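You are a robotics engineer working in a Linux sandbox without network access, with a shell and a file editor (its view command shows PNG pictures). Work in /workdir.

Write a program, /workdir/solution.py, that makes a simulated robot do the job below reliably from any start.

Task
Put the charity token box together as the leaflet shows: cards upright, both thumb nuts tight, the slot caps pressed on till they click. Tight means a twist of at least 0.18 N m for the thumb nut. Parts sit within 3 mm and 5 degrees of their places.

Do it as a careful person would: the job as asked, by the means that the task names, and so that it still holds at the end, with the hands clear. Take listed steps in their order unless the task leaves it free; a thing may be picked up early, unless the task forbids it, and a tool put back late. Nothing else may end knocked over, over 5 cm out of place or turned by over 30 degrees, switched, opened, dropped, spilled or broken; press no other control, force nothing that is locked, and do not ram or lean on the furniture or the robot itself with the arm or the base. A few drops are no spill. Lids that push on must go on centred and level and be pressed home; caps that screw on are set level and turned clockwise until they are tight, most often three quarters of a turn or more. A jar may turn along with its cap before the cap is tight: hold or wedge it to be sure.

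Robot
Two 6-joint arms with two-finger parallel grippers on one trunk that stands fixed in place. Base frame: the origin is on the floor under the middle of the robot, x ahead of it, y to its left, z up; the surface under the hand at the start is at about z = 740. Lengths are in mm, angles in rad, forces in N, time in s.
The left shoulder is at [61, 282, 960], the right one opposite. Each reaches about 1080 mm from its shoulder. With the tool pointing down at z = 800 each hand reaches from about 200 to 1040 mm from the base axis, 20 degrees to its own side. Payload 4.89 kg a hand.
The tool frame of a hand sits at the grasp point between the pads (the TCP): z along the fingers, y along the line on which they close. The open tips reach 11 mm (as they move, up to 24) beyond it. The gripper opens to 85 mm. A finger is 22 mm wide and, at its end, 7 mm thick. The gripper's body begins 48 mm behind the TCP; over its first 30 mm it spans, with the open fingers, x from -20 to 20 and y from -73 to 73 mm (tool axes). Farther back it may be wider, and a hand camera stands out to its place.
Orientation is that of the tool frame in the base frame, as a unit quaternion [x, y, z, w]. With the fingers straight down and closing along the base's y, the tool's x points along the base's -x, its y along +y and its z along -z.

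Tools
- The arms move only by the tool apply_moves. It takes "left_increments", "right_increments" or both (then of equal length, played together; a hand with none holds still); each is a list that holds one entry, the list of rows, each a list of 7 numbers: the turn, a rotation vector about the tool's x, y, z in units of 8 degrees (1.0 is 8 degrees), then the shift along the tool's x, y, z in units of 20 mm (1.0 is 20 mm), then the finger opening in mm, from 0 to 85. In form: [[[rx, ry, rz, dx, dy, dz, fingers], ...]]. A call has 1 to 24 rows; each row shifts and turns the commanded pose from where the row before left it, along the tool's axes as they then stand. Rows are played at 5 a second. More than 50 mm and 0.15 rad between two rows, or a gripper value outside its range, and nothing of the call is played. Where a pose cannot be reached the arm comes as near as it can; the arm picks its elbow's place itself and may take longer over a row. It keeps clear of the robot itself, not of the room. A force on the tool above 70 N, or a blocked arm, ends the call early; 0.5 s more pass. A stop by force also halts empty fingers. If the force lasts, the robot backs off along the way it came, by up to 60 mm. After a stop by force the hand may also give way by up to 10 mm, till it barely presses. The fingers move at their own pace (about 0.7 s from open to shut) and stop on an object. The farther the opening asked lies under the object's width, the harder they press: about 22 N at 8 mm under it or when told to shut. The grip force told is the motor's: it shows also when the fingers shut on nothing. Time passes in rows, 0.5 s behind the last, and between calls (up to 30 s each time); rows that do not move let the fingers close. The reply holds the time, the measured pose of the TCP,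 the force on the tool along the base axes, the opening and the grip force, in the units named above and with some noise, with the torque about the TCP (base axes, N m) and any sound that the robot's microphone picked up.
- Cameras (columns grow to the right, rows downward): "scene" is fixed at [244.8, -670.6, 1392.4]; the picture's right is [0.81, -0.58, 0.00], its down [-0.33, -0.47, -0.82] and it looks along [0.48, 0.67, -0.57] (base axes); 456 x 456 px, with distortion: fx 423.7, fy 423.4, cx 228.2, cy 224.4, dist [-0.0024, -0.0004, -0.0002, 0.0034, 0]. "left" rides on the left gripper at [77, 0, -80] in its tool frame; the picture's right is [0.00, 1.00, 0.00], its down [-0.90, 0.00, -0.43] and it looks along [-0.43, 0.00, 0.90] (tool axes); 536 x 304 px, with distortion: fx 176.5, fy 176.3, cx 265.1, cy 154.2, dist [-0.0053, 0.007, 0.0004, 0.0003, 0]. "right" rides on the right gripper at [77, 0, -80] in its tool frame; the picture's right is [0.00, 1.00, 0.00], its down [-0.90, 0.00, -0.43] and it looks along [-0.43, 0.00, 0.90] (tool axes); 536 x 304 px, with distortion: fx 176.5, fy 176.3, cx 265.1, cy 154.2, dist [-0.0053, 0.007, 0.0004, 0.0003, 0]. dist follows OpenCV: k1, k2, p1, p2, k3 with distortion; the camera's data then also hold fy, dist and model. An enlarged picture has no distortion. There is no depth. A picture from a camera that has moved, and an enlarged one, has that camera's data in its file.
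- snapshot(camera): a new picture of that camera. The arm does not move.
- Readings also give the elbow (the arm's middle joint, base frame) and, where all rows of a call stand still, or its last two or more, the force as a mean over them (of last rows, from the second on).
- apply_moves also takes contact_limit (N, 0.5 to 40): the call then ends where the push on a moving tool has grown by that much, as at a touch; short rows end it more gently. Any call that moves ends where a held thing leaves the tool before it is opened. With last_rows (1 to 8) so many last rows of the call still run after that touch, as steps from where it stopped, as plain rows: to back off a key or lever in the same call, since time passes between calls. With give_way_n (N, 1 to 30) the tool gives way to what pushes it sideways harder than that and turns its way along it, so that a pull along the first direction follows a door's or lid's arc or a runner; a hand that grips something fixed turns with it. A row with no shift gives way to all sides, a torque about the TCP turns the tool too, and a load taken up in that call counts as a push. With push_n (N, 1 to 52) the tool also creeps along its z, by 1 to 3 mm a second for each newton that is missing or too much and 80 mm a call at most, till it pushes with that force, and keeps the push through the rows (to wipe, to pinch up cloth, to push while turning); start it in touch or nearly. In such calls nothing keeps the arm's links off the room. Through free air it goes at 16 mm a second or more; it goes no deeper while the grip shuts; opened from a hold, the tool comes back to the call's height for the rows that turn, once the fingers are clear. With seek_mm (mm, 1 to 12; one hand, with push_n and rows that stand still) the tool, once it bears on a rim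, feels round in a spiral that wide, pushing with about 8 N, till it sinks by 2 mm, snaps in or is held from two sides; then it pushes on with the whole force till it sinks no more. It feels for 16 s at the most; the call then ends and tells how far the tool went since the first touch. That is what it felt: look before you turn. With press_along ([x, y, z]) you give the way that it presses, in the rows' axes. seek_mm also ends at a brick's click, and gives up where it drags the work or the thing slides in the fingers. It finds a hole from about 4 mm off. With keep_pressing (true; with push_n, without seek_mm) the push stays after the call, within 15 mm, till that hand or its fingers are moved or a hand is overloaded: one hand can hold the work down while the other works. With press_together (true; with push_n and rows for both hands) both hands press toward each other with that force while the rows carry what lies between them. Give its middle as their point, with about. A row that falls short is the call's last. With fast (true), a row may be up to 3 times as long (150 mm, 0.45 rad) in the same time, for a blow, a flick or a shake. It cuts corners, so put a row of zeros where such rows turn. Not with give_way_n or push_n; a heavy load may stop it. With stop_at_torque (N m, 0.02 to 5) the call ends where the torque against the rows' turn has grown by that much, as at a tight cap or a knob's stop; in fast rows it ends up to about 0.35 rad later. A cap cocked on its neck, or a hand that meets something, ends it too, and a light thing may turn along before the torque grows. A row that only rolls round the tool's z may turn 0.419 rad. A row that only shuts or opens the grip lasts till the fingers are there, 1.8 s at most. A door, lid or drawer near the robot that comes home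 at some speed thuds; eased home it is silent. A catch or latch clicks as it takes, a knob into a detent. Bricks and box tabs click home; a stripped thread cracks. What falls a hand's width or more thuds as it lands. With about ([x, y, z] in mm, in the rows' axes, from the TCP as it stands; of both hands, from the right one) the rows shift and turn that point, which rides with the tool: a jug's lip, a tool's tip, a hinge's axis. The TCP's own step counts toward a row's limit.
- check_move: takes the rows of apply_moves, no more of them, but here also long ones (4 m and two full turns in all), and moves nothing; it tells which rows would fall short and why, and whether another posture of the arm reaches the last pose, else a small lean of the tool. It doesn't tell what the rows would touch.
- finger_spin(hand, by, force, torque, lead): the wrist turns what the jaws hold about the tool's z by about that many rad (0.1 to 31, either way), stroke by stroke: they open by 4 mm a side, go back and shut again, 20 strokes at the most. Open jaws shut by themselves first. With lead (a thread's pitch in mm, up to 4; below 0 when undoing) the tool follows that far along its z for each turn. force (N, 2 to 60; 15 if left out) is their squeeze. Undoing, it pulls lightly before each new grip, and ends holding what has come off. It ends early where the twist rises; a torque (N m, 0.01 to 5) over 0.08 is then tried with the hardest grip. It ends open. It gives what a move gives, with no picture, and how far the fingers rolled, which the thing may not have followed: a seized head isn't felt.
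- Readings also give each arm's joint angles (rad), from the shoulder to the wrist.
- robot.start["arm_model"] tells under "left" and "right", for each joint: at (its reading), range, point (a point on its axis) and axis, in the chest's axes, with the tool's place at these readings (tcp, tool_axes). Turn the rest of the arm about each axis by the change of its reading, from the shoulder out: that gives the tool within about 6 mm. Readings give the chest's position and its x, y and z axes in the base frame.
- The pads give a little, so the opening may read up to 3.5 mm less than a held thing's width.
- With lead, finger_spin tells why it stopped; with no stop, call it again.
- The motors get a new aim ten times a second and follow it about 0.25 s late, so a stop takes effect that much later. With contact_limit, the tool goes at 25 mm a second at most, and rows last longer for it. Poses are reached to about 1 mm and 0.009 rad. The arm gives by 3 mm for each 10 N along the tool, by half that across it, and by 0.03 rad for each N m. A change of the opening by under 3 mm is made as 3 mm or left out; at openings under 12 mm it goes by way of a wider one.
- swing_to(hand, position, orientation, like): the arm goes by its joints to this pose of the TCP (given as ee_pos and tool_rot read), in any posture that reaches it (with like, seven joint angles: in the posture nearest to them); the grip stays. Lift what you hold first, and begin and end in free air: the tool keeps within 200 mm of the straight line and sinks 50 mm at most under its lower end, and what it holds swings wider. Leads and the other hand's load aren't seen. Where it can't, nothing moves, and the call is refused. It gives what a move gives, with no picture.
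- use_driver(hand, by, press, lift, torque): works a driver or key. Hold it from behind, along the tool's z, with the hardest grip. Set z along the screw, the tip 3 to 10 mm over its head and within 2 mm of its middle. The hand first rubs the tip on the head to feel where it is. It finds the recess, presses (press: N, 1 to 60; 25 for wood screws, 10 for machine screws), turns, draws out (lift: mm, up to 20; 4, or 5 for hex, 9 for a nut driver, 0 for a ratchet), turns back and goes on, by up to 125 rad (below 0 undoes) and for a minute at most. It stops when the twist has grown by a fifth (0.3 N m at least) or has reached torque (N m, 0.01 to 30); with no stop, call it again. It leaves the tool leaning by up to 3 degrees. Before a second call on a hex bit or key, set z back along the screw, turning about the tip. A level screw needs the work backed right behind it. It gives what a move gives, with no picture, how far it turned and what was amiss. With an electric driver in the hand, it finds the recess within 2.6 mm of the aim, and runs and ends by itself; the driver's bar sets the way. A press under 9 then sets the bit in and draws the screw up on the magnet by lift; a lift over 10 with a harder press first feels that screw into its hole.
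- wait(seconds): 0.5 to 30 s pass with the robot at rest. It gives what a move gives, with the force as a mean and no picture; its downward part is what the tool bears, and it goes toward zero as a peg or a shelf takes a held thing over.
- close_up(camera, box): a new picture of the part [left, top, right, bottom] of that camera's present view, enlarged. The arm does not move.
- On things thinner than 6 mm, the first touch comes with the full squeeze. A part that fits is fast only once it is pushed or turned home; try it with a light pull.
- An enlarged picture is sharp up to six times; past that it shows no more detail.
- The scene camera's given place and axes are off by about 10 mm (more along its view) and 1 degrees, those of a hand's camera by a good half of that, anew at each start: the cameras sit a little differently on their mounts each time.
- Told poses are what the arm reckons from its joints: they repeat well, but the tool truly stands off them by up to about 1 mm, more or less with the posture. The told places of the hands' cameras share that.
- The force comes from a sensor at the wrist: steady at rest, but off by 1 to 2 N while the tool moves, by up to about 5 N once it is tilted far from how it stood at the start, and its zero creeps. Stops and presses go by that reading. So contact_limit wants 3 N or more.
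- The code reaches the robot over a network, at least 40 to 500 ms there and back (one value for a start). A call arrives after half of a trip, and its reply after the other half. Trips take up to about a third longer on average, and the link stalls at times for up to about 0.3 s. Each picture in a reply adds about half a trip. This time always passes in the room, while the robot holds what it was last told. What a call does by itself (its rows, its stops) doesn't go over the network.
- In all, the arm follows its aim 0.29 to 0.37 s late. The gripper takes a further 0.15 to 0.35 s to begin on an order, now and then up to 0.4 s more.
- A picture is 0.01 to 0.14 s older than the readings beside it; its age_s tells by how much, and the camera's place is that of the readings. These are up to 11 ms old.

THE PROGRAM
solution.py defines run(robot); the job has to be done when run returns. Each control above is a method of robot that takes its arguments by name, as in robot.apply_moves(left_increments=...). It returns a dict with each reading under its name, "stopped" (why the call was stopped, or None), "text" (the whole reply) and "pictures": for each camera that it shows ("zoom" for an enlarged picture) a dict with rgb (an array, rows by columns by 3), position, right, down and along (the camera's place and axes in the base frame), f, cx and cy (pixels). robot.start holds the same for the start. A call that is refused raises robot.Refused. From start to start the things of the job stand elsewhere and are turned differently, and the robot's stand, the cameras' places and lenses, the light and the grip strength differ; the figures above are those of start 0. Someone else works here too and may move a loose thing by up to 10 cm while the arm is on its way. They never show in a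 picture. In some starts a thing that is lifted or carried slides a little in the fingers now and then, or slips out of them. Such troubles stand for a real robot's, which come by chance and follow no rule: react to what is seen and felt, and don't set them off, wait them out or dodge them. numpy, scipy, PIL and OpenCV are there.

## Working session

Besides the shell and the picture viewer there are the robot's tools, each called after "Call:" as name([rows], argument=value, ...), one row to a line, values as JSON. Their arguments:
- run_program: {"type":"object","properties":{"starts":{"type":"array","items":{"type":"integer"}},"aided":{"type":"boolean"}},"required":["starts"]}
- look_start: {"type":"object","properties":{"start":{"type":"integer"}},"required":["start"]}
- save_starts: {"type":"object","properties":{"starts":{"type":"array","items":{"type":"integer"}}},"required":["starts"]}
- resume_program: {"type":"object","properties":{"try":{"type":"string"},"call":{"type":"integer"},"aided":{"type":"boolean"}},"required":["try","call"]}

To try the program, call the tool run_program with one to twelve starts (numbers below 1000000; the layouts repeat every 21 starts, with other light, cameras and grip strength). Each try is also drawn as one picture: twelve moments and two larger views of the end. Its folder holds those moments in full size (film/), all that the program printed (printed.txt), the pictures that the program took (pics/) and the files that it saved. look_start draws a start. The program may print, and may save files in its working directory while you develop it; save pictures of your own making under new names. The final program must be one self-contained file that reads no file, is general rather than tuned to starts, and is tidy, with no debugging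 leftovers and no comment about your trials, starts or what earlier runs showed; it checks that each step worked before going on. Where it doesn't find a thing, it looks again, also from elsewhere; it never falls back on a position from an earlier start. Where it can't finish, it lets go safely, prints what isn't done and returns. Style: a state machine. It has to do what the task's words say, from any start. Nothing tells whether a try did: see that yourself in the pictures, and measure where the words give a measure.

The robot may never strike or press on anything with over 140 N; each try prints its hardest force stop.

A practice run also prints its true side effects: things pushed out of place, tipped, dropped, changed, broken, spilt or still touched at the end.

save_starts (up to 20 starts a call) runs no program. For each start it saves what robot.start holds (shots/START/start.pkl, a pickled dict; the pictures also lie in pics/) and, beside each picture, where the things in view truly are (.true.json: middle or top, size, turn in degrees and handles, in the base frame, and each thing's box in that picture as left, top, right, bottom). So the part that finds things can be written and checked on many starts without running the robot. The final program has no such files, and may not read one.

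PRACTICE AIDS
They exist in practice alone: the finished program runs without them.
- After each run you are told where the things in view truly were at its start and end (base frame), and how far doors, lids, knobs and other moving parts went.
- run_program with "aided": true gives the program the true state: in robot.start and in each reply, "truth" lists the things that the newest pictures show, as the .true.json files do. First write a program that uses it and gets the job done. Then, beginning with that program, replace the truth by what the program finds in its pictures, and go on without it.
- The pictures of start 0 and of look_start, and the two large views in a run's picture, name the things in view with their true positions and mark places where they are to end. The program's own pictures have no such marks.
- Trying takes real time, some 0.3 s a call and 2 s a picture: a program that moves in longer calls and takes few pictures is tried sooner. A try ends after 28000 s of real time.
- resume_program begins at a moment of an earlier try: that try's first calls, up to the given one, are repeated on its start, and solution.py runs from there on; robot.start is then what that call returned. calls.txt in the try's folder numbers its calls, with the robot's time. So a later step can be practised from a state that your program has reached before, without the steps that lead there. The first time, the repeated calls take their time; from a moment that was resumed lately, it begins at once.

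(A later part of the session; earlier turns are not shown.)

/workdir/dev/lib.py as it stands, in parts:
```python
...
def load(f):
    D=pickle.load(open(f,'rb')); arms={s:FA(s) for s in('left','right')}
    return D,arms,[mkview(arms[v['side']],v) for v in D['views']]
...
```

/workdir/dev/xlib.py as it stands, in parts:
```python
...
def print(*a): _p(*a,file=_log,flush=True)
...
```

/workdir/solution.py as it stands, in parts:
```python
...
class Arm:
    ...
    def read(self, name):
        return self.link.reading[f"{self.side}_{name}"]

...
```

View /workdir/view/ends028.png

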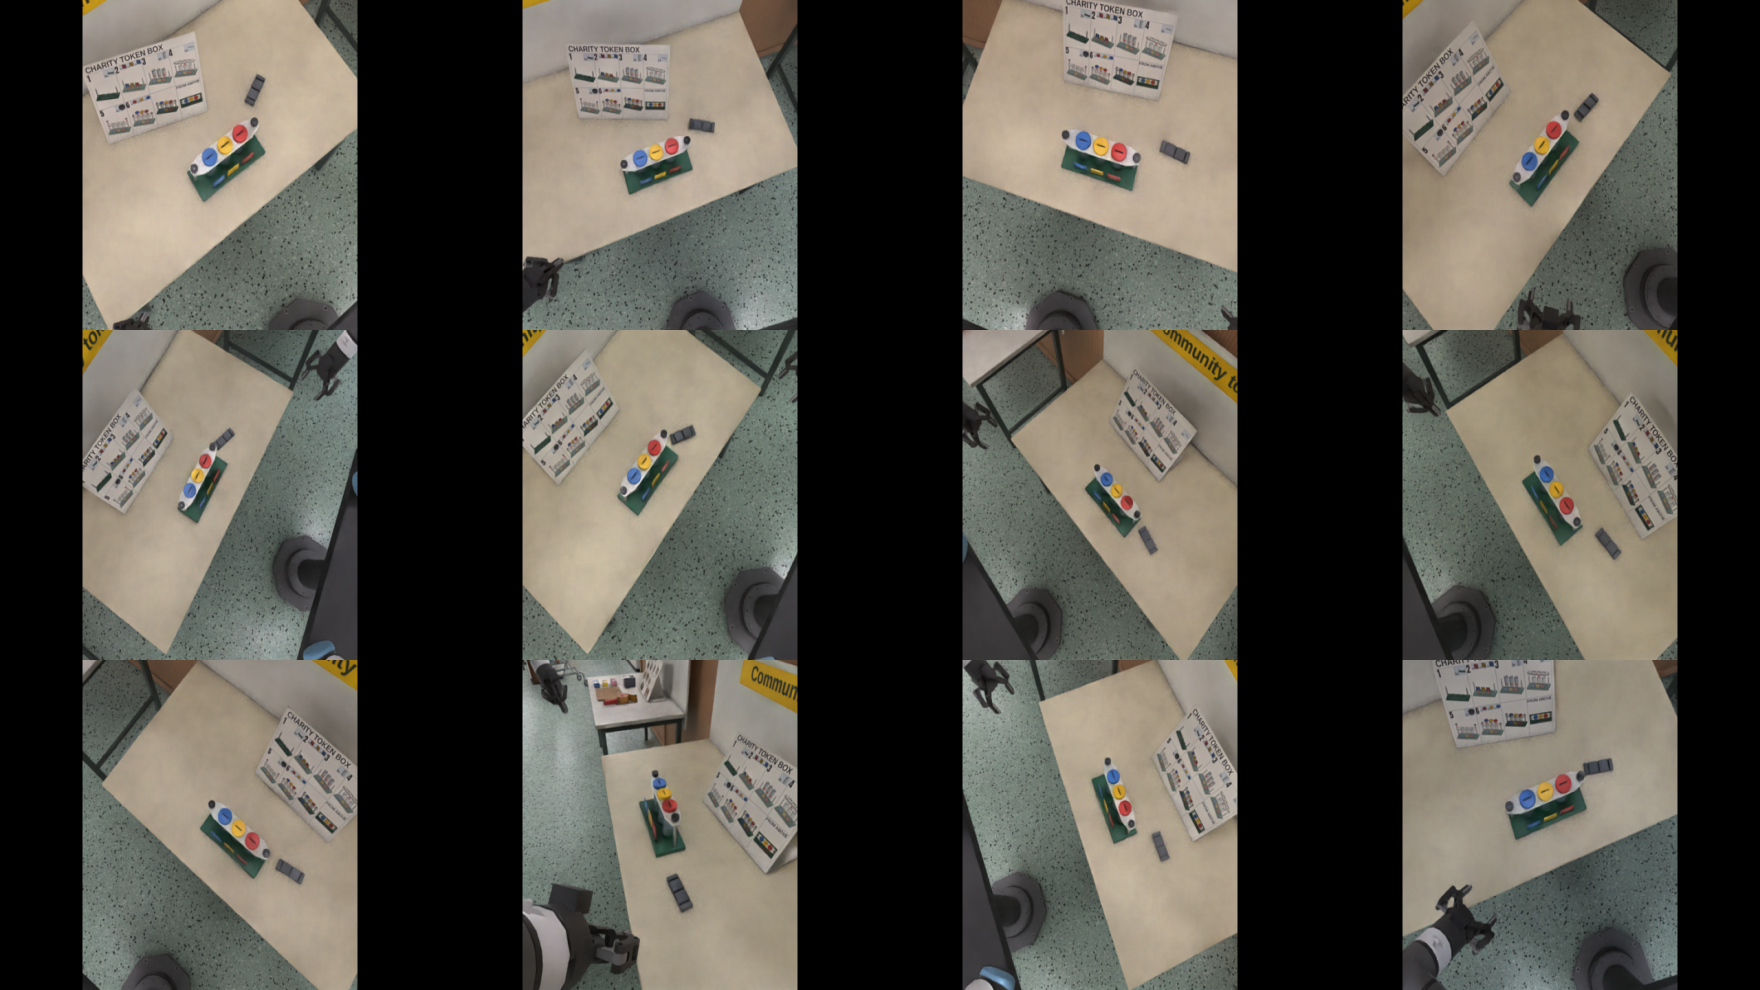

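Call:
run_program(starts=[4201,4224,4248,4271,4294,4317,4340,4363,4386])

```text
start 4201: the program ran to its end; ended at 983 s after 408 calls; force stops 0; side effects: none; picture: runs/029_start4201/film.png
truly, at the start (base frame, mm): token tube middle [1065.0, 437.0, 791.0], turned 173.0 degrees; token tube middle [819.0, 375.0, 791.0], turned -89.0 degrees; token tube middle [1006.0, 352.0, 791.0], turned -36.0 degrees; top plate middle [868.0, 246.0, 746.0], turned -5.0 degrees; blue cause card middle [842.0, -199.0, 770.0], turned -10.0 degrees; yellow cause card middle [835.0, -240.0, 770.0], turned -10.0 degrees; red cause card middle [849.0, -157.0, 770.0], turned -10.0 degrees; thumb nut middle [691.0, -341.0, 748.0], turned 69.0 degrees; thumb nut middle [634.0, -202.0, 748.0], turned -136.0 degrees; blue slot cap middle [921.0, -262.0, 749.0], turned 177.0 degrees; yellow slot cap middle [860.0, -395.0, 749.0], turned 32.0 degrees; red slot cap middle [774.0, -331.0, 749.0], turned -4.0 degrees; card rack middle [842.0, -199.0, 748.0], turned -100.0 degrees; token box base middle [819.0, 48.0, 809.0], turned -97.0 degrees
truly, at the end (base frame, mm): token tube middle [844.0, 114.0, 809.0], turned 109.0 degrees; token tube middle [828.0, -21.0, 809.0], turned -152.0 degrees; token tube middle [837.0, 46.0, 809.0], turned -101.0 degrees; top plate middle [836.0, 45.0, 862.0], turned -97.0 degrees; blue cause card middle [782.0, 121.0, 783.0], turned -96.0 degrees; yellow cause card middle [774.0, 53.0, 783.0], turned 84.0 degrees; red cause card middle [766.0, -15.0, 783.0], turned 83.0 degrees; thumb nut middle [820.0, -88.0, 876.0], turned 59.0 degrees; thumb nut middle [852.0, 180.0, 876.0], turned -126.0 degrees; blue slot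 cap middle [844.0, 113.0, 872.0], turned -99.0 degrees; yellow slot cap middle [836.0, 45.0, 872.0], turned 83.0 degrees; red slot cap middle [828.0, -22.0, 872.0], turned 83.0 degrees
The token box is put together.

start 4224: the program ran to its end; ended at 962 s after 387 calls; force stops 0; side effects: none; picture: runs/029_start4224/film.png
truly, at the start (base frame, mm): token tube middle [790.0, 352.0, 791.0], turned 73.0 degrees; token tube middle [931.0, 276.0, 791.0], turned 36.0 degrees; token tube middle [761.0, 257.0, 791.0], turned -92.0 degrees; top plate middle [803.0, 171.0, 746.0], turned 0.0 degrees; blue cause card middle [846.0, -315.0, 770.0], turned -35.0 degrees; yellow cause card middle [822.0, -350.0, 770.0], turned -35.0 degrees; red cause card middle [870.0, -281.0, 770.0], turned -35.0 degrees; thumb nut middle [640.0, -390.0, 748.0], turned -16.0 degrees; thumb nut middle [700.0, -215.0, 748.0], turned -179.0 degrees; blue slot cap middle [954.0, -113.0, 749.0], turned 103.0 degrees; yellow slot cap middle [696.0, -130.0, 749.0], turned 78.0 degrees; red slot cap middle [721.0, -346.0, 749.0], turned -177.0 degrees; token box base middle [826.0, -34.0, 809.0], turned -92.0 degrees; card rack middle [846.0, -315.0, 748.0], turned -125.0 degrees
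truly, at the end (base frame, mm): token tube middle [840.0, -103.0, 809.0], turned 36.0 degrees; token tube middle [845.0, 33.0, 809.0], turned -24.0 degrees; token tube middle [843.0, -36.0, 809.0], turned -159.0 degrees; top plate middle [842.0, -36.0, 862.0], turned -92.0 degrees; blue cause card middle [784.0, 35.0, 783.0], turned -92.0 degrees; yellow cause card middle [782.0, -33.0, 783.0], turned 88.0 degrees; red cause card middle [778.0, -101.0, 783.0], turned 87.0 degrees; thumb nut middle [837.0, -170.0, 876.0], turned -20.0 degrees; thumb nut middle [849.0, 100.0, 876.0], turned 173.0 degrees; blue slot cap middle [845.0, 32.0, 872.0], turned 88.0 degrees; yellow slot cap middle [842.0, -36.0, 872.0], turned 87.0 degrees; red slot cap middle [839.0, -103.0, 872.0], turned -93.0 degrees
The token box is put together.

start 4248: the program ran to its end; ended at 952 s after 337 calls; force stops 0; side effects: none; picture: runs/029_start4248/film.png
truly, at the start (base frame, mm): token tube middle [610.0, 330.0, 791.0], turned -162.0 degrees; token tube middle [805.0, 309.0, 791.0], turned -92.0 degrees; token tube middle [712.0, 407.0, 791.0], turned -134.0 degrees; top plate middle [943.0, 140.0, 746.0], turned -77.0 degrees; blue cause card middle [863.0, -187.0, 770.0], turned -1.0 degrees; yellow cause card middle [863.0, -229.0, 770.0], turned -1.0 degrees; red cause card middle [864.0, -145.0, 770.0], turned -1.0 degrees; thumb nut middle [642.0, -274.0, 748.0], turned -180.0 degrees; thumb nut middle [925.0, -61.0, 748.0], turned -14.0 degrees; blue slot cap middle [715.0, -236.0, 749.0], turned -46.0 degrees; yellow slot cap middle [709.0, -331.0, 749.0], turned 19.0 degrees; red slot cap middle [850.0, -357.0, 749.0], turned -27.0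 degrees; card rack middle [863.0, -187.0, 748.0], turned -91.0 degrees; token box base middle [793.0, 45.0, 809.0], turned -92.0 degrees
truly, at the end (base frame, mm): token tube middle [809.0, -25.0, 809.0], turned 144.0 degrees; token tube middle [814.0, 111.0, 809.0], turned -151.0 degrees; token tube middle [811.0, 44.0, 809.0], turned 153.0 degrees; top plate middle [812.0, 45.0, 862.0], turned -92.0 degrees; blue cause card middle [752.0, 115.0, 783.0], turned -93.0 degrees; yellow cause card middle [750.0, 46.0, 783.0], turned 88.0 degrees; red cause card middle [747.0, -22.0, 783.0], turned 88.0 degrees; thumb nut middle [816.0, 179.0, 876.0], turned -160.0 degrees; thumb nut middle [806.0, -91.0, 876.0], turned -78.0 degrees; blue slot cap middle [814.0, 113.0, 872.0], turned -92.0 degrees; yellow slot cap middle [812.0, 45.0, 872.0], turned 88.0 degrees; red slot cap middle [809.0, -23.0, 872.0], turned -92.0 degrees
The token box is put together.

start 4271: the program ran to its end; ended at 1391 s after 527 calls; force stops 0; side effects: none; picture: runs/029_start4271/film.png
truly, at the start (base frame, mm): token tube middle [783.0, 412.0, 791.0], turned -104.0 degrees; token tube middle [1061.0, 413.0, 791.0], turned 2.0 degrees; token tube middle [901.0, 452.0, 791.0], turned 162.0 degrees; top plate middle [866.0, 303.0, 746.0], turned 1.0 degrees; blue cause card middle [892.0, -200.0, 770.0], turned 18.0 degrees; yellow cause card middle [905.0, -240.0, 770.0], turned 18.0 degrees; red cause card middle [879.0, -160.0, 770.0], turned 18.0 degrees; thumb nut middle [991.0, -61.0, 748.0], turned -173.0 degrees; thumb nut middle [1034.0, 106.0, 748.0], turned 162.0 degrees; blue slot cap middle [730.0, -264.0, 749.0], turned 59.0 degrees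; yellow slot cap middle [904.0, -349.0, 749.0], turned 103.0 degrees; red slot cap middle [693.0, -133.0, 749.0], turned 170.0 degrees; card rack middle [892.0, -200.0, 748.0], turned -72.0 degrees
truly, at the end (base frame, mm): token tube middle [869.0, 26.0, 809.0], turned -164.0 degrees; token tube middle [877.0, 162.0, 809.0], turned -62.0 degrees; token tube middle [873.0, 94.0, 809.0], turned 85.0 degrees; top plate middle [872.0, 94.0, 862.0], turned -93.0 degrees; blue cause card middle [815.0, 165.0, 783.0], turned 87.0 degrees; yellow cause card middle [811.0, 96.0, 783.0], turned 87.0 degrees; red cause card middle [809.0, 28.0, 783.0], turned 87.0 degrees; thumb nut middle [880.0, 229.0, 876.0], turned 159.0 degrees; thumb nut middle [866.0, -41.0, 876.0], turned 58.0 degrees; blue slot cap middle [876.0, 162.0, 872.0], turned 88.0 degrees; yellow slot cap middle [872.0, 94.0, 872.0], turned 87.0 degrees; red slot cap middle [869.0, 26.0, 872.0], turned 88.0 degrees
The token box is put together.

start 4294: the program ran to its end; ended at 1259 s after 460 calls; force stops 0; side effects: none; picture: runs/029_start4294/film.png
truly, at the start (base frame, mm): token tube middle [963.0, 465.0, 791.0], turned -84.0 degrees; token tube middle [714.0, 586.0, 791.0], turned 78.0 degrees; token tube middle [653.0, 468.0, 791.0], turned 56.0 degrees; top plate middle [865.0, 387.0, 746.0], turned 2.0 degrees; blue cause card middle [825.0, -77.0, 770.0], turned 21.0 degrees; yellow cause card middle [840.0, -116.0, 770.0], turned 21.0 degrees; red cause card middle [810.0, -38.0, 770.0], turned 21.0 degrees; thumb nut middle [674.0, -94.0, 748.0], turned 149.0 degrees; thumb nut middle [988.0, -30.0, 748.0], turned -91.0 degrees; blue slot cap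 middle [928.0, 93.0, 749.0], turned 62.0 degrees; yellow slot cap middle [638.0, 125.0, 749.0], turned -50.0 degrees; red slot cap middle [963.0, -174.0, 749.0], turned 143.0 degrees; token box base middle [785.0, 161.0, 809.0], turned -88.0 degrees
truly, at the end (base frame, mm): token tube middle [801.0, 230.0, 809.0], turned -159.0 degrees; token tube middle [802.0, 162.0, 809.0], turned -7.0 degrees; token tube middle [805.0, 94.0, 809.0], turned -4.0 degrees; top plate middle [803.0, 162.0, 862.0], turned -88.0 degrees; blue cause card middle [738.0, 228.0, 783.0], turned -87.0 degrees; yellow cause card middle [741.0, 160.0, 783.0], turned 93.0 degrees; red cause card middle [744.0, 92.0, 783.0], turned -88.0 degrees; thumb nut middle [798.0, 296.0, 876.0], turned 150.0 degrees; thumb nut middle [807.0, 26.0, 876.0], turned -79.0 degrees; blue slot cap middle [800.0, 230.0, 872.0], turned 92.0 degrees; yellow slot cap middle [803.0, 162.0, 872.0], turned -87.0 degrees; red slot cap middle [805.0, 94.0, 872.0], turned -88.0 degrees
The token box is put together.

start 4317: the program ran to its end; ended at 2109 s after 582 calls; force stops 0; side effects: none; picture: runs/029_start4317/film.png
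truly, at the start (base frame, mm): token tube middle [672.0, 76.0, 791.0], turned 12.0 degrees; token tube middle [927.0, 123.0, 791.0], turned 22.0 degrees; token tube middle [868.0, 242.0, 791.0], turned -167.0 degrees; top plate middle [672.0, 288.0, 746.0], turned 98.0 degrees; blue cause card middle [752.0, -255.0, 770.0], turned 17.0 degrees; yellow cause card middle [764.0, -295.0, 770.0], turned 17.0 degrees; red cause card middle [740.0, -215.0, 770.0], turned 17.0 degrees; thumb nut middle [897.0, -111.0, 748.0], turned 41.0 degrees; thumb nut middle [626.0, -80.0, 748.0], turned 146.0 degrees; blue slot cap middle [927.0, -425.0, 749.0], turned -71.0 degrees; yellow slot cap middle [614.0, -173.0, 749.0], turned 90.0 degrees; red slot cap middle [606.0, -301.0, 749.0], turned 151.0 degrees; card rack middle [752.0, -255.0, 748.0], turned -73.0 degrees; token box base middle [789.0, -15.0, 809.0], turned -97.0 degrees
truly, at the end (base frame, mm): token tube middle [800.0, -85.0, 809.0], turned 18.0 degrees; token tube middle [816.0, 51.0, 809.0], turned -33.0 degrees; token tube middle [808.0, -17.0, 809.0], turned 136.0 degrees; top plate middle [808.0, -18.0, 862.0], turned -97.0 degrees; blue cause card middle [755.0, 57.0, 783.0], turned -96.0 degrees; yellow cause card middle [747.0, -11.0, 783.0], turned 84.0 degrees; red cause card middle [739.0, -77.0, 783.0], turned 84.0 degrees; thumb nut middle [793.0, -151.0, 876.0], turned -136.0 degrees; thumb nut middle [824.0, 117.0, 876.0], turned 113.0 degrees; blue slot cap middle [816.0, 49.0, 872.0], turned -97.0 degrees; yellow slot cap middle [808.0, -18.0, 872.0], turned 81.0 degrees; red slot cap middle [801.0, -86.0, 872.0], turned 83.0 degrees; card rack middle [752.0, -255.0, 748.0], turned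 -73.0 degrees
The token box is put together.

start 4340: the program ran to its end; ended at 939 s after 358 calls; force stops 0; side effects: none; picture: runs/029_start4340/film.png
truly, at the start (base frame, mm): token tube middle [992.0, 467.0, 791.0], turned -61.0 degrees; token tube middle [791.0, 498.0, 791.0], turned -115.0 degrees; token tube middle [749.0, 413.0, 791.0], turned -111.0 degrees; top plate middle [884.0, 277.0, 746.0], turned -15.0 degrees; blue cause card middle [830.0, -193.0, 770.0], turned -10.0 degrees; yellow cause card middle [823.0, -234.0, 770.0], turned -10.0 degrees; red cause card middle [838.0, -151.0, 770.0], turned -10.0 degrees; thumb nut middle [730.0, -260.0, 748.0], turned 178.0 degrees; thumb nut middle [912.0, 84.0, 748.0], turned -2.0 degrees; blue slot cap middle [703.0, -319.0, 749.0], turned -104.0 degrees; yellow slot cap middle [919.0, -112.0, 749.0], turned -174.0 degrees; red slot cap middle [648.0, -29.0, 749.0], turned 59.0 degrees; token box base middle [794.0, 54.0, 809.0], turned -96.0 degrees
truly, at the end (base frame, mm): token tube middle [820.0, 120.0, 809.0], turned -127.0 degrees; token tube middle [812.0, 52.0, 809.0], turned 160.0 degrees; token tube middle [804.0, -16.0, 809.0], turned -175.0 degrees; top plate middle [813.0, 52.0, 862.0], turned -96.0 degrees; blue cause card middle [758.0, 125.0, 783.0], turned -97.0 degrees; yellow cause card middle [750.0, 58.0, 783.0], turned 84.0 degrees; red cause card middle [743.0, -10.0, 783.0], turned 84.0 degrees; thumb nut middle [798.0, -82.0, 876.0], turned 170.0 degrees; thumb nut middle [827.0, 186.0, 876.0], turned -16.0 degrees; blue slot cap middle [821.0, 120.0, 872.0], turned -96.0 degrees; yellow slot cap middle [813.0, 52.0, 872.0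], turned -96.0 degrees; red slot cap middle [806.0, -15.0, 872.0], turned 83.0 degrees
The token box is put together.

start 4363: the program ran to its end; ended at 1915 s after 519 calls; force stops 0; side effects: none; picture: runs/029_start4363/film.png
truly, at the start (base frame, mm): token tube middle [646.0, 159.0, 791.0], turned -60.0 degrees; token tube middle [690.0, 372.0, 791.0], turned 133.0 degrees; token tube middle [738.0, 289.0, 791.0], turned 93.0 degrees; top plate middle [952.0, 154.0, 746.0], turned 100.0 degrees; blue cause card middle [828.0, -223.0, 770.0], turned 9.0 degrees; yellow cause card middle [835.0, -264.0, 770.0], turned 9.0 degrees; red cause card middle [821.0, -181.0, 770.0], turned 9.0 degrees; thumb nut middle [682.0, -330.0, 748.0], turned 72.0 degrees; thumb nut middle [685.0, -165.0, 748.0], turned 69.0 degrees; blue slot cap middle [750.0, -324.0, 749.0], turned -77.0 degrees; yellow slot cap middle [671.0, -461.0, 749.0], turned 174.0 degrees; red slot cap middle [1005.0, -289.0, 749.0], turned -119.0 degrees; card rack middle [828.0, -223.0, 748.0], turned -81.0 degrees; token box base middle [786.0, 11.0, 809.0], turned -87.0 degrees
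truly, at the end (base frame, mm): token tube middle [803.0, 12.0, 809.0], turned -112.0 degrees; token tube middle [807.0, -57.0, 809.0], turned 80.0 degrees; token tube middle [801.0, 80.0, 809.0], turned 34.0 degrees; top plate middle [805.0, 12.0, 862.0], turned -87.0 degrees; blue cause card middle [738.0, 77.0, 783.0], turned -88.0 degrees; yellow cause card middle [742.0, 9.0, 783.0], turned 93.0 degrees; red cause card middle [744.0, -58.0, 783.0], turned -87.0 degrees; thumb nut middle [810.0, -123.0, 876.0], turned 29.0 degrees; thumb nut middle [797.0, 146.0, 876.0], turned -110.0 degrees; blue slot cap middle [801.0, 80.0, 872.0], turned -88.0 degrees; yellow slot cap middle [805.0, 12.0, 872.0], turned -88.0 degrees; red slot cap middle [808.0, -56.0, 872.0], turned -88.0 degrees
The token box is put together.

start 4386: the program ran to its end; ended at 1340 s after 516 calls; force stops 0; side effects: none; picture: runs/029_start4386/film.png
truly, at the start (base frame, mm): token tube middle [778.0, 434.0, 791.0], turned 62.0 degrees; token tube middle [1000.0, -49.0, 791.0], turned -29.0 degrees; token tube middle [1019.0, 244.0, 791.0], turned -83.0 degrees; top plate middle [797.0, 220.0, 746.0], turned 10.0 degrees; blue cause card middle [790.0, -255.0, 770.0], turned 6.0 degrees; yellow cause card middle [795.0, -297.0, 770.0], turned 6.0 degrees; red cause card middle [786.0, -213.0, 770.0], turned 6.0 degrees; thumb nut middle [708.0, -102.0, 748.0], turned -31.0 degrees; thumb nut middle [1005.0, -178.0, 748.0], turned 53.0 degrees; blue slot cap middle [806.0, -446.0, 749.0], turned 116.0 degrees; yellow slot cap middle [920.0, -307.0, 749.0], turned 54.0 degrees; red slot cap middle [685.0, -25.0, 749.0], turned 154.0 degrees; card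 rack middle [790.0, -255.0, 748.0], turned -84.0 degrees; token box base middle [821.0, -27.0, 809.0], turned -89.0 degrees
truly, at the end (base frame, mm): token tube middle [839.0, -95.0, 809.0], turned 19.0 degrees; token tube middle [837.0, 41.0, 809.0], turned -87.0 degrees; token tube middle [838.0, -26.0, 809.0], turned -134.0 degrees; top plate middle [837.0, -27.0, 862.0], turned -90.0 degrees; blue cause card middle [775.0, 41.0, 783.0], turned -89.0 degrees; yellow cause card middle [776.0, -28.0, 783.0], turned -90.0 degrees; red cause card middle [777.0, -95.0, 783.0], turned -89.0 degrees; thumb nut middle [837.0, 108.0, 876.0], turned -37.0 degrees; thumb nut middle [839.0, -162.0, 876.0], turned 13.0 degrees; blue slot cap middle [837.0, 41.0, 872.0], turned 92.0 degrees; yellow slot cap middle [837.0, -27.0, 872.0], turned 90.0 degrees; red slot cap middle [838.0, -95.0, 872.0], turned 92.0 degrees
The token box is put together.
```

```bash
cd /workdir; python3 - <<'E'
import glob,json,re,cv2,numpy as np
ims=[]
for d in sorted(glob.glob('runs/02[89]_*')):
    F=sorted(glob.glob(d+'/pics/*_zoom.json')); J=[json.load(open(f)) for f in F]; f0=[j['f'] for j in J[:8]]
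    s=''.join('W' if min(abs(j['f']-f) for f in f0)<.01 else 'z' for j in J)
    hits=[m.end()-6 for m in re.finditer('WWW(?:zzz)+WWW',s)]
    print(d[-9:],len(F),'spins',open(d+'/calls.txt').read().count('finger_spin'),[F[h].split('/')[-1][:3] for h in hits])
    for h in hits:
        im=cv2.resize(cv2.imread(F[h+1][:-4]+'png'),(357,202),interpolation=cv2.INTER_AREA); cv2.putText(im,d[-4:]+' #'+F[h].split('/')[-1][:3],(4,18),0,.6,(0,0,255),2); ims.append(im)
while len(ims)%5: ims.append(0*ims[0])
cv2.imwrite('view/searches.png',np.vstack([np.hstack(ims[i:i+5]) for i in range(0,len(ims),5)]))
E
md5sum solution.py
```

```text
start2100 97 spins 6 []
start2123 105 spins 6 []
start2146 99 spins 6 []
start2168 143 spins 18 []
start2191 109 spins 6 []
start2214 109 spins 6 []
start2237 118 spins 6 []
start2260 125 spins 6 ['209', '291']
start2283 124 spins 6 ['285']
start2306 117 spins 6 []
start2329 101 spins 6 []
start2351 97 spins 6 []
start4201 132 spins 6 ['250', '300']
start4224 121 spins 6 ['365']
start4248 103 spins 6 []
start4271 170 spins 6 ['344', '374', '419', '450']
start4294 152 spins 6 ['090', '336', '441']
start4317 173 spins 18 ['218', '337', '517']
start4340 113 spins 6 ['279']
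start4363 151 spins 18 ['234']
start4386 166 spins 6 ['106', '234', '414']
576f5d53c475b628110709e560ec3516  solution.py
```

View /workdir/view/searches.png

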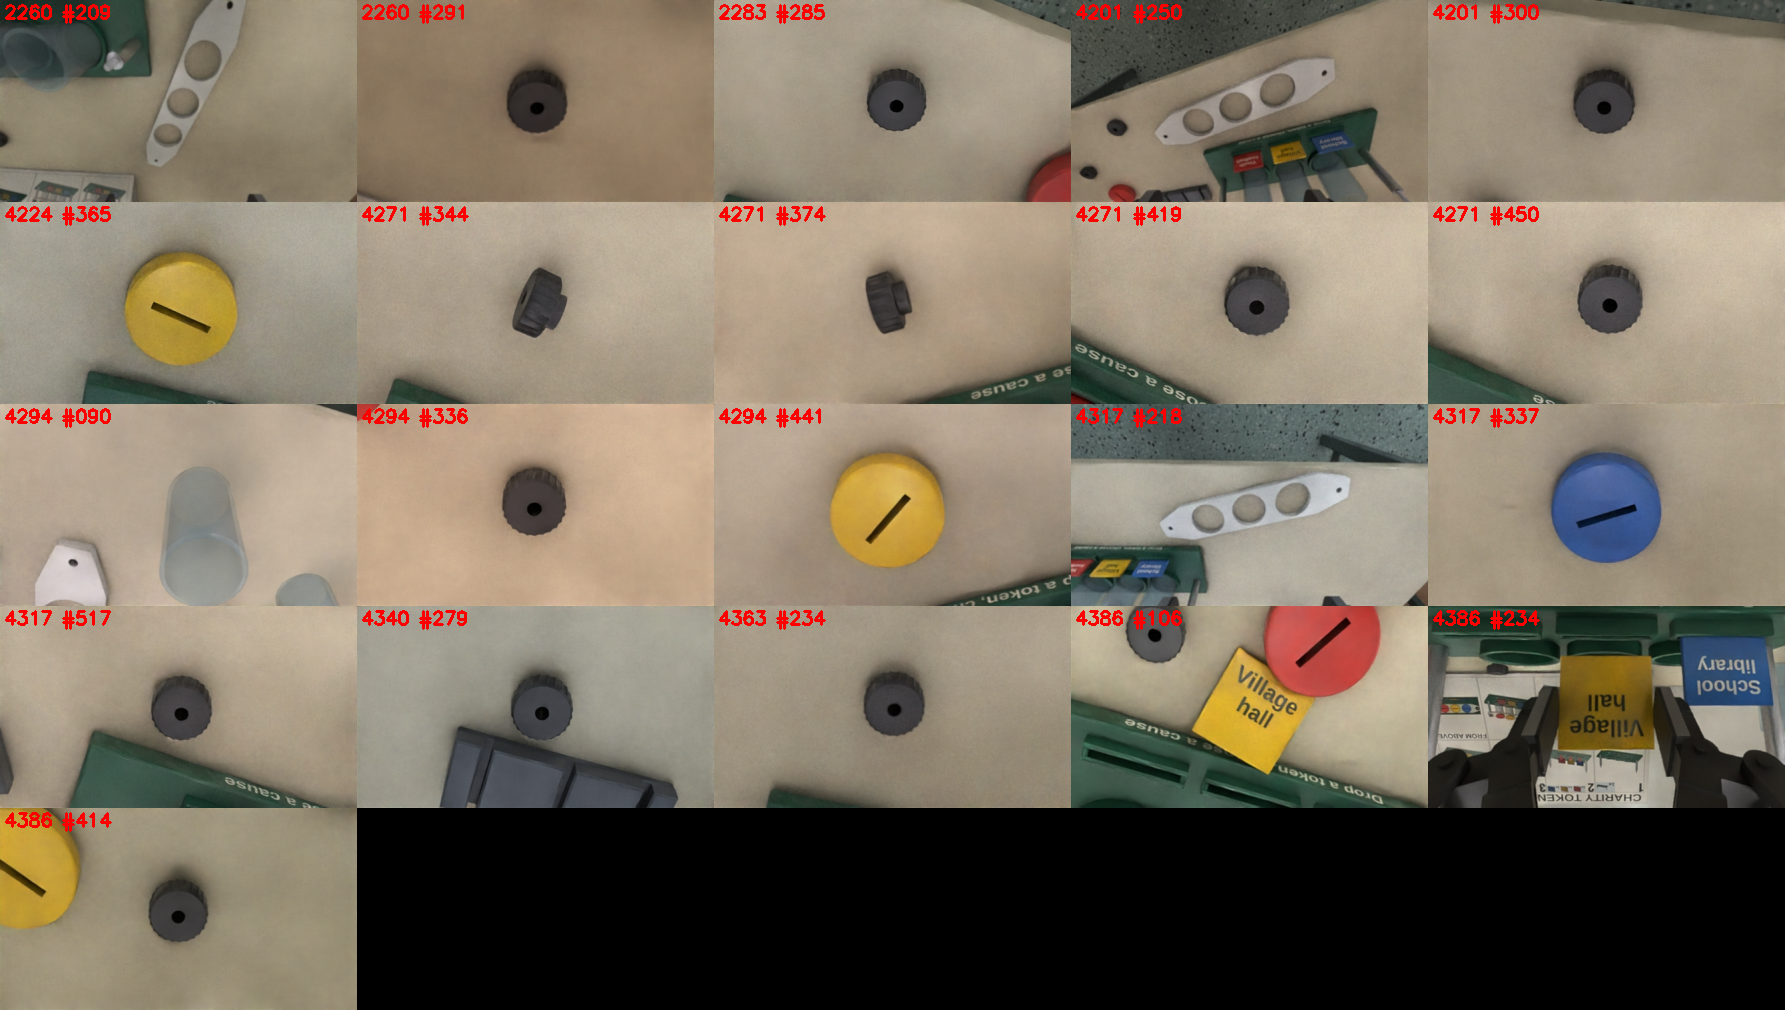

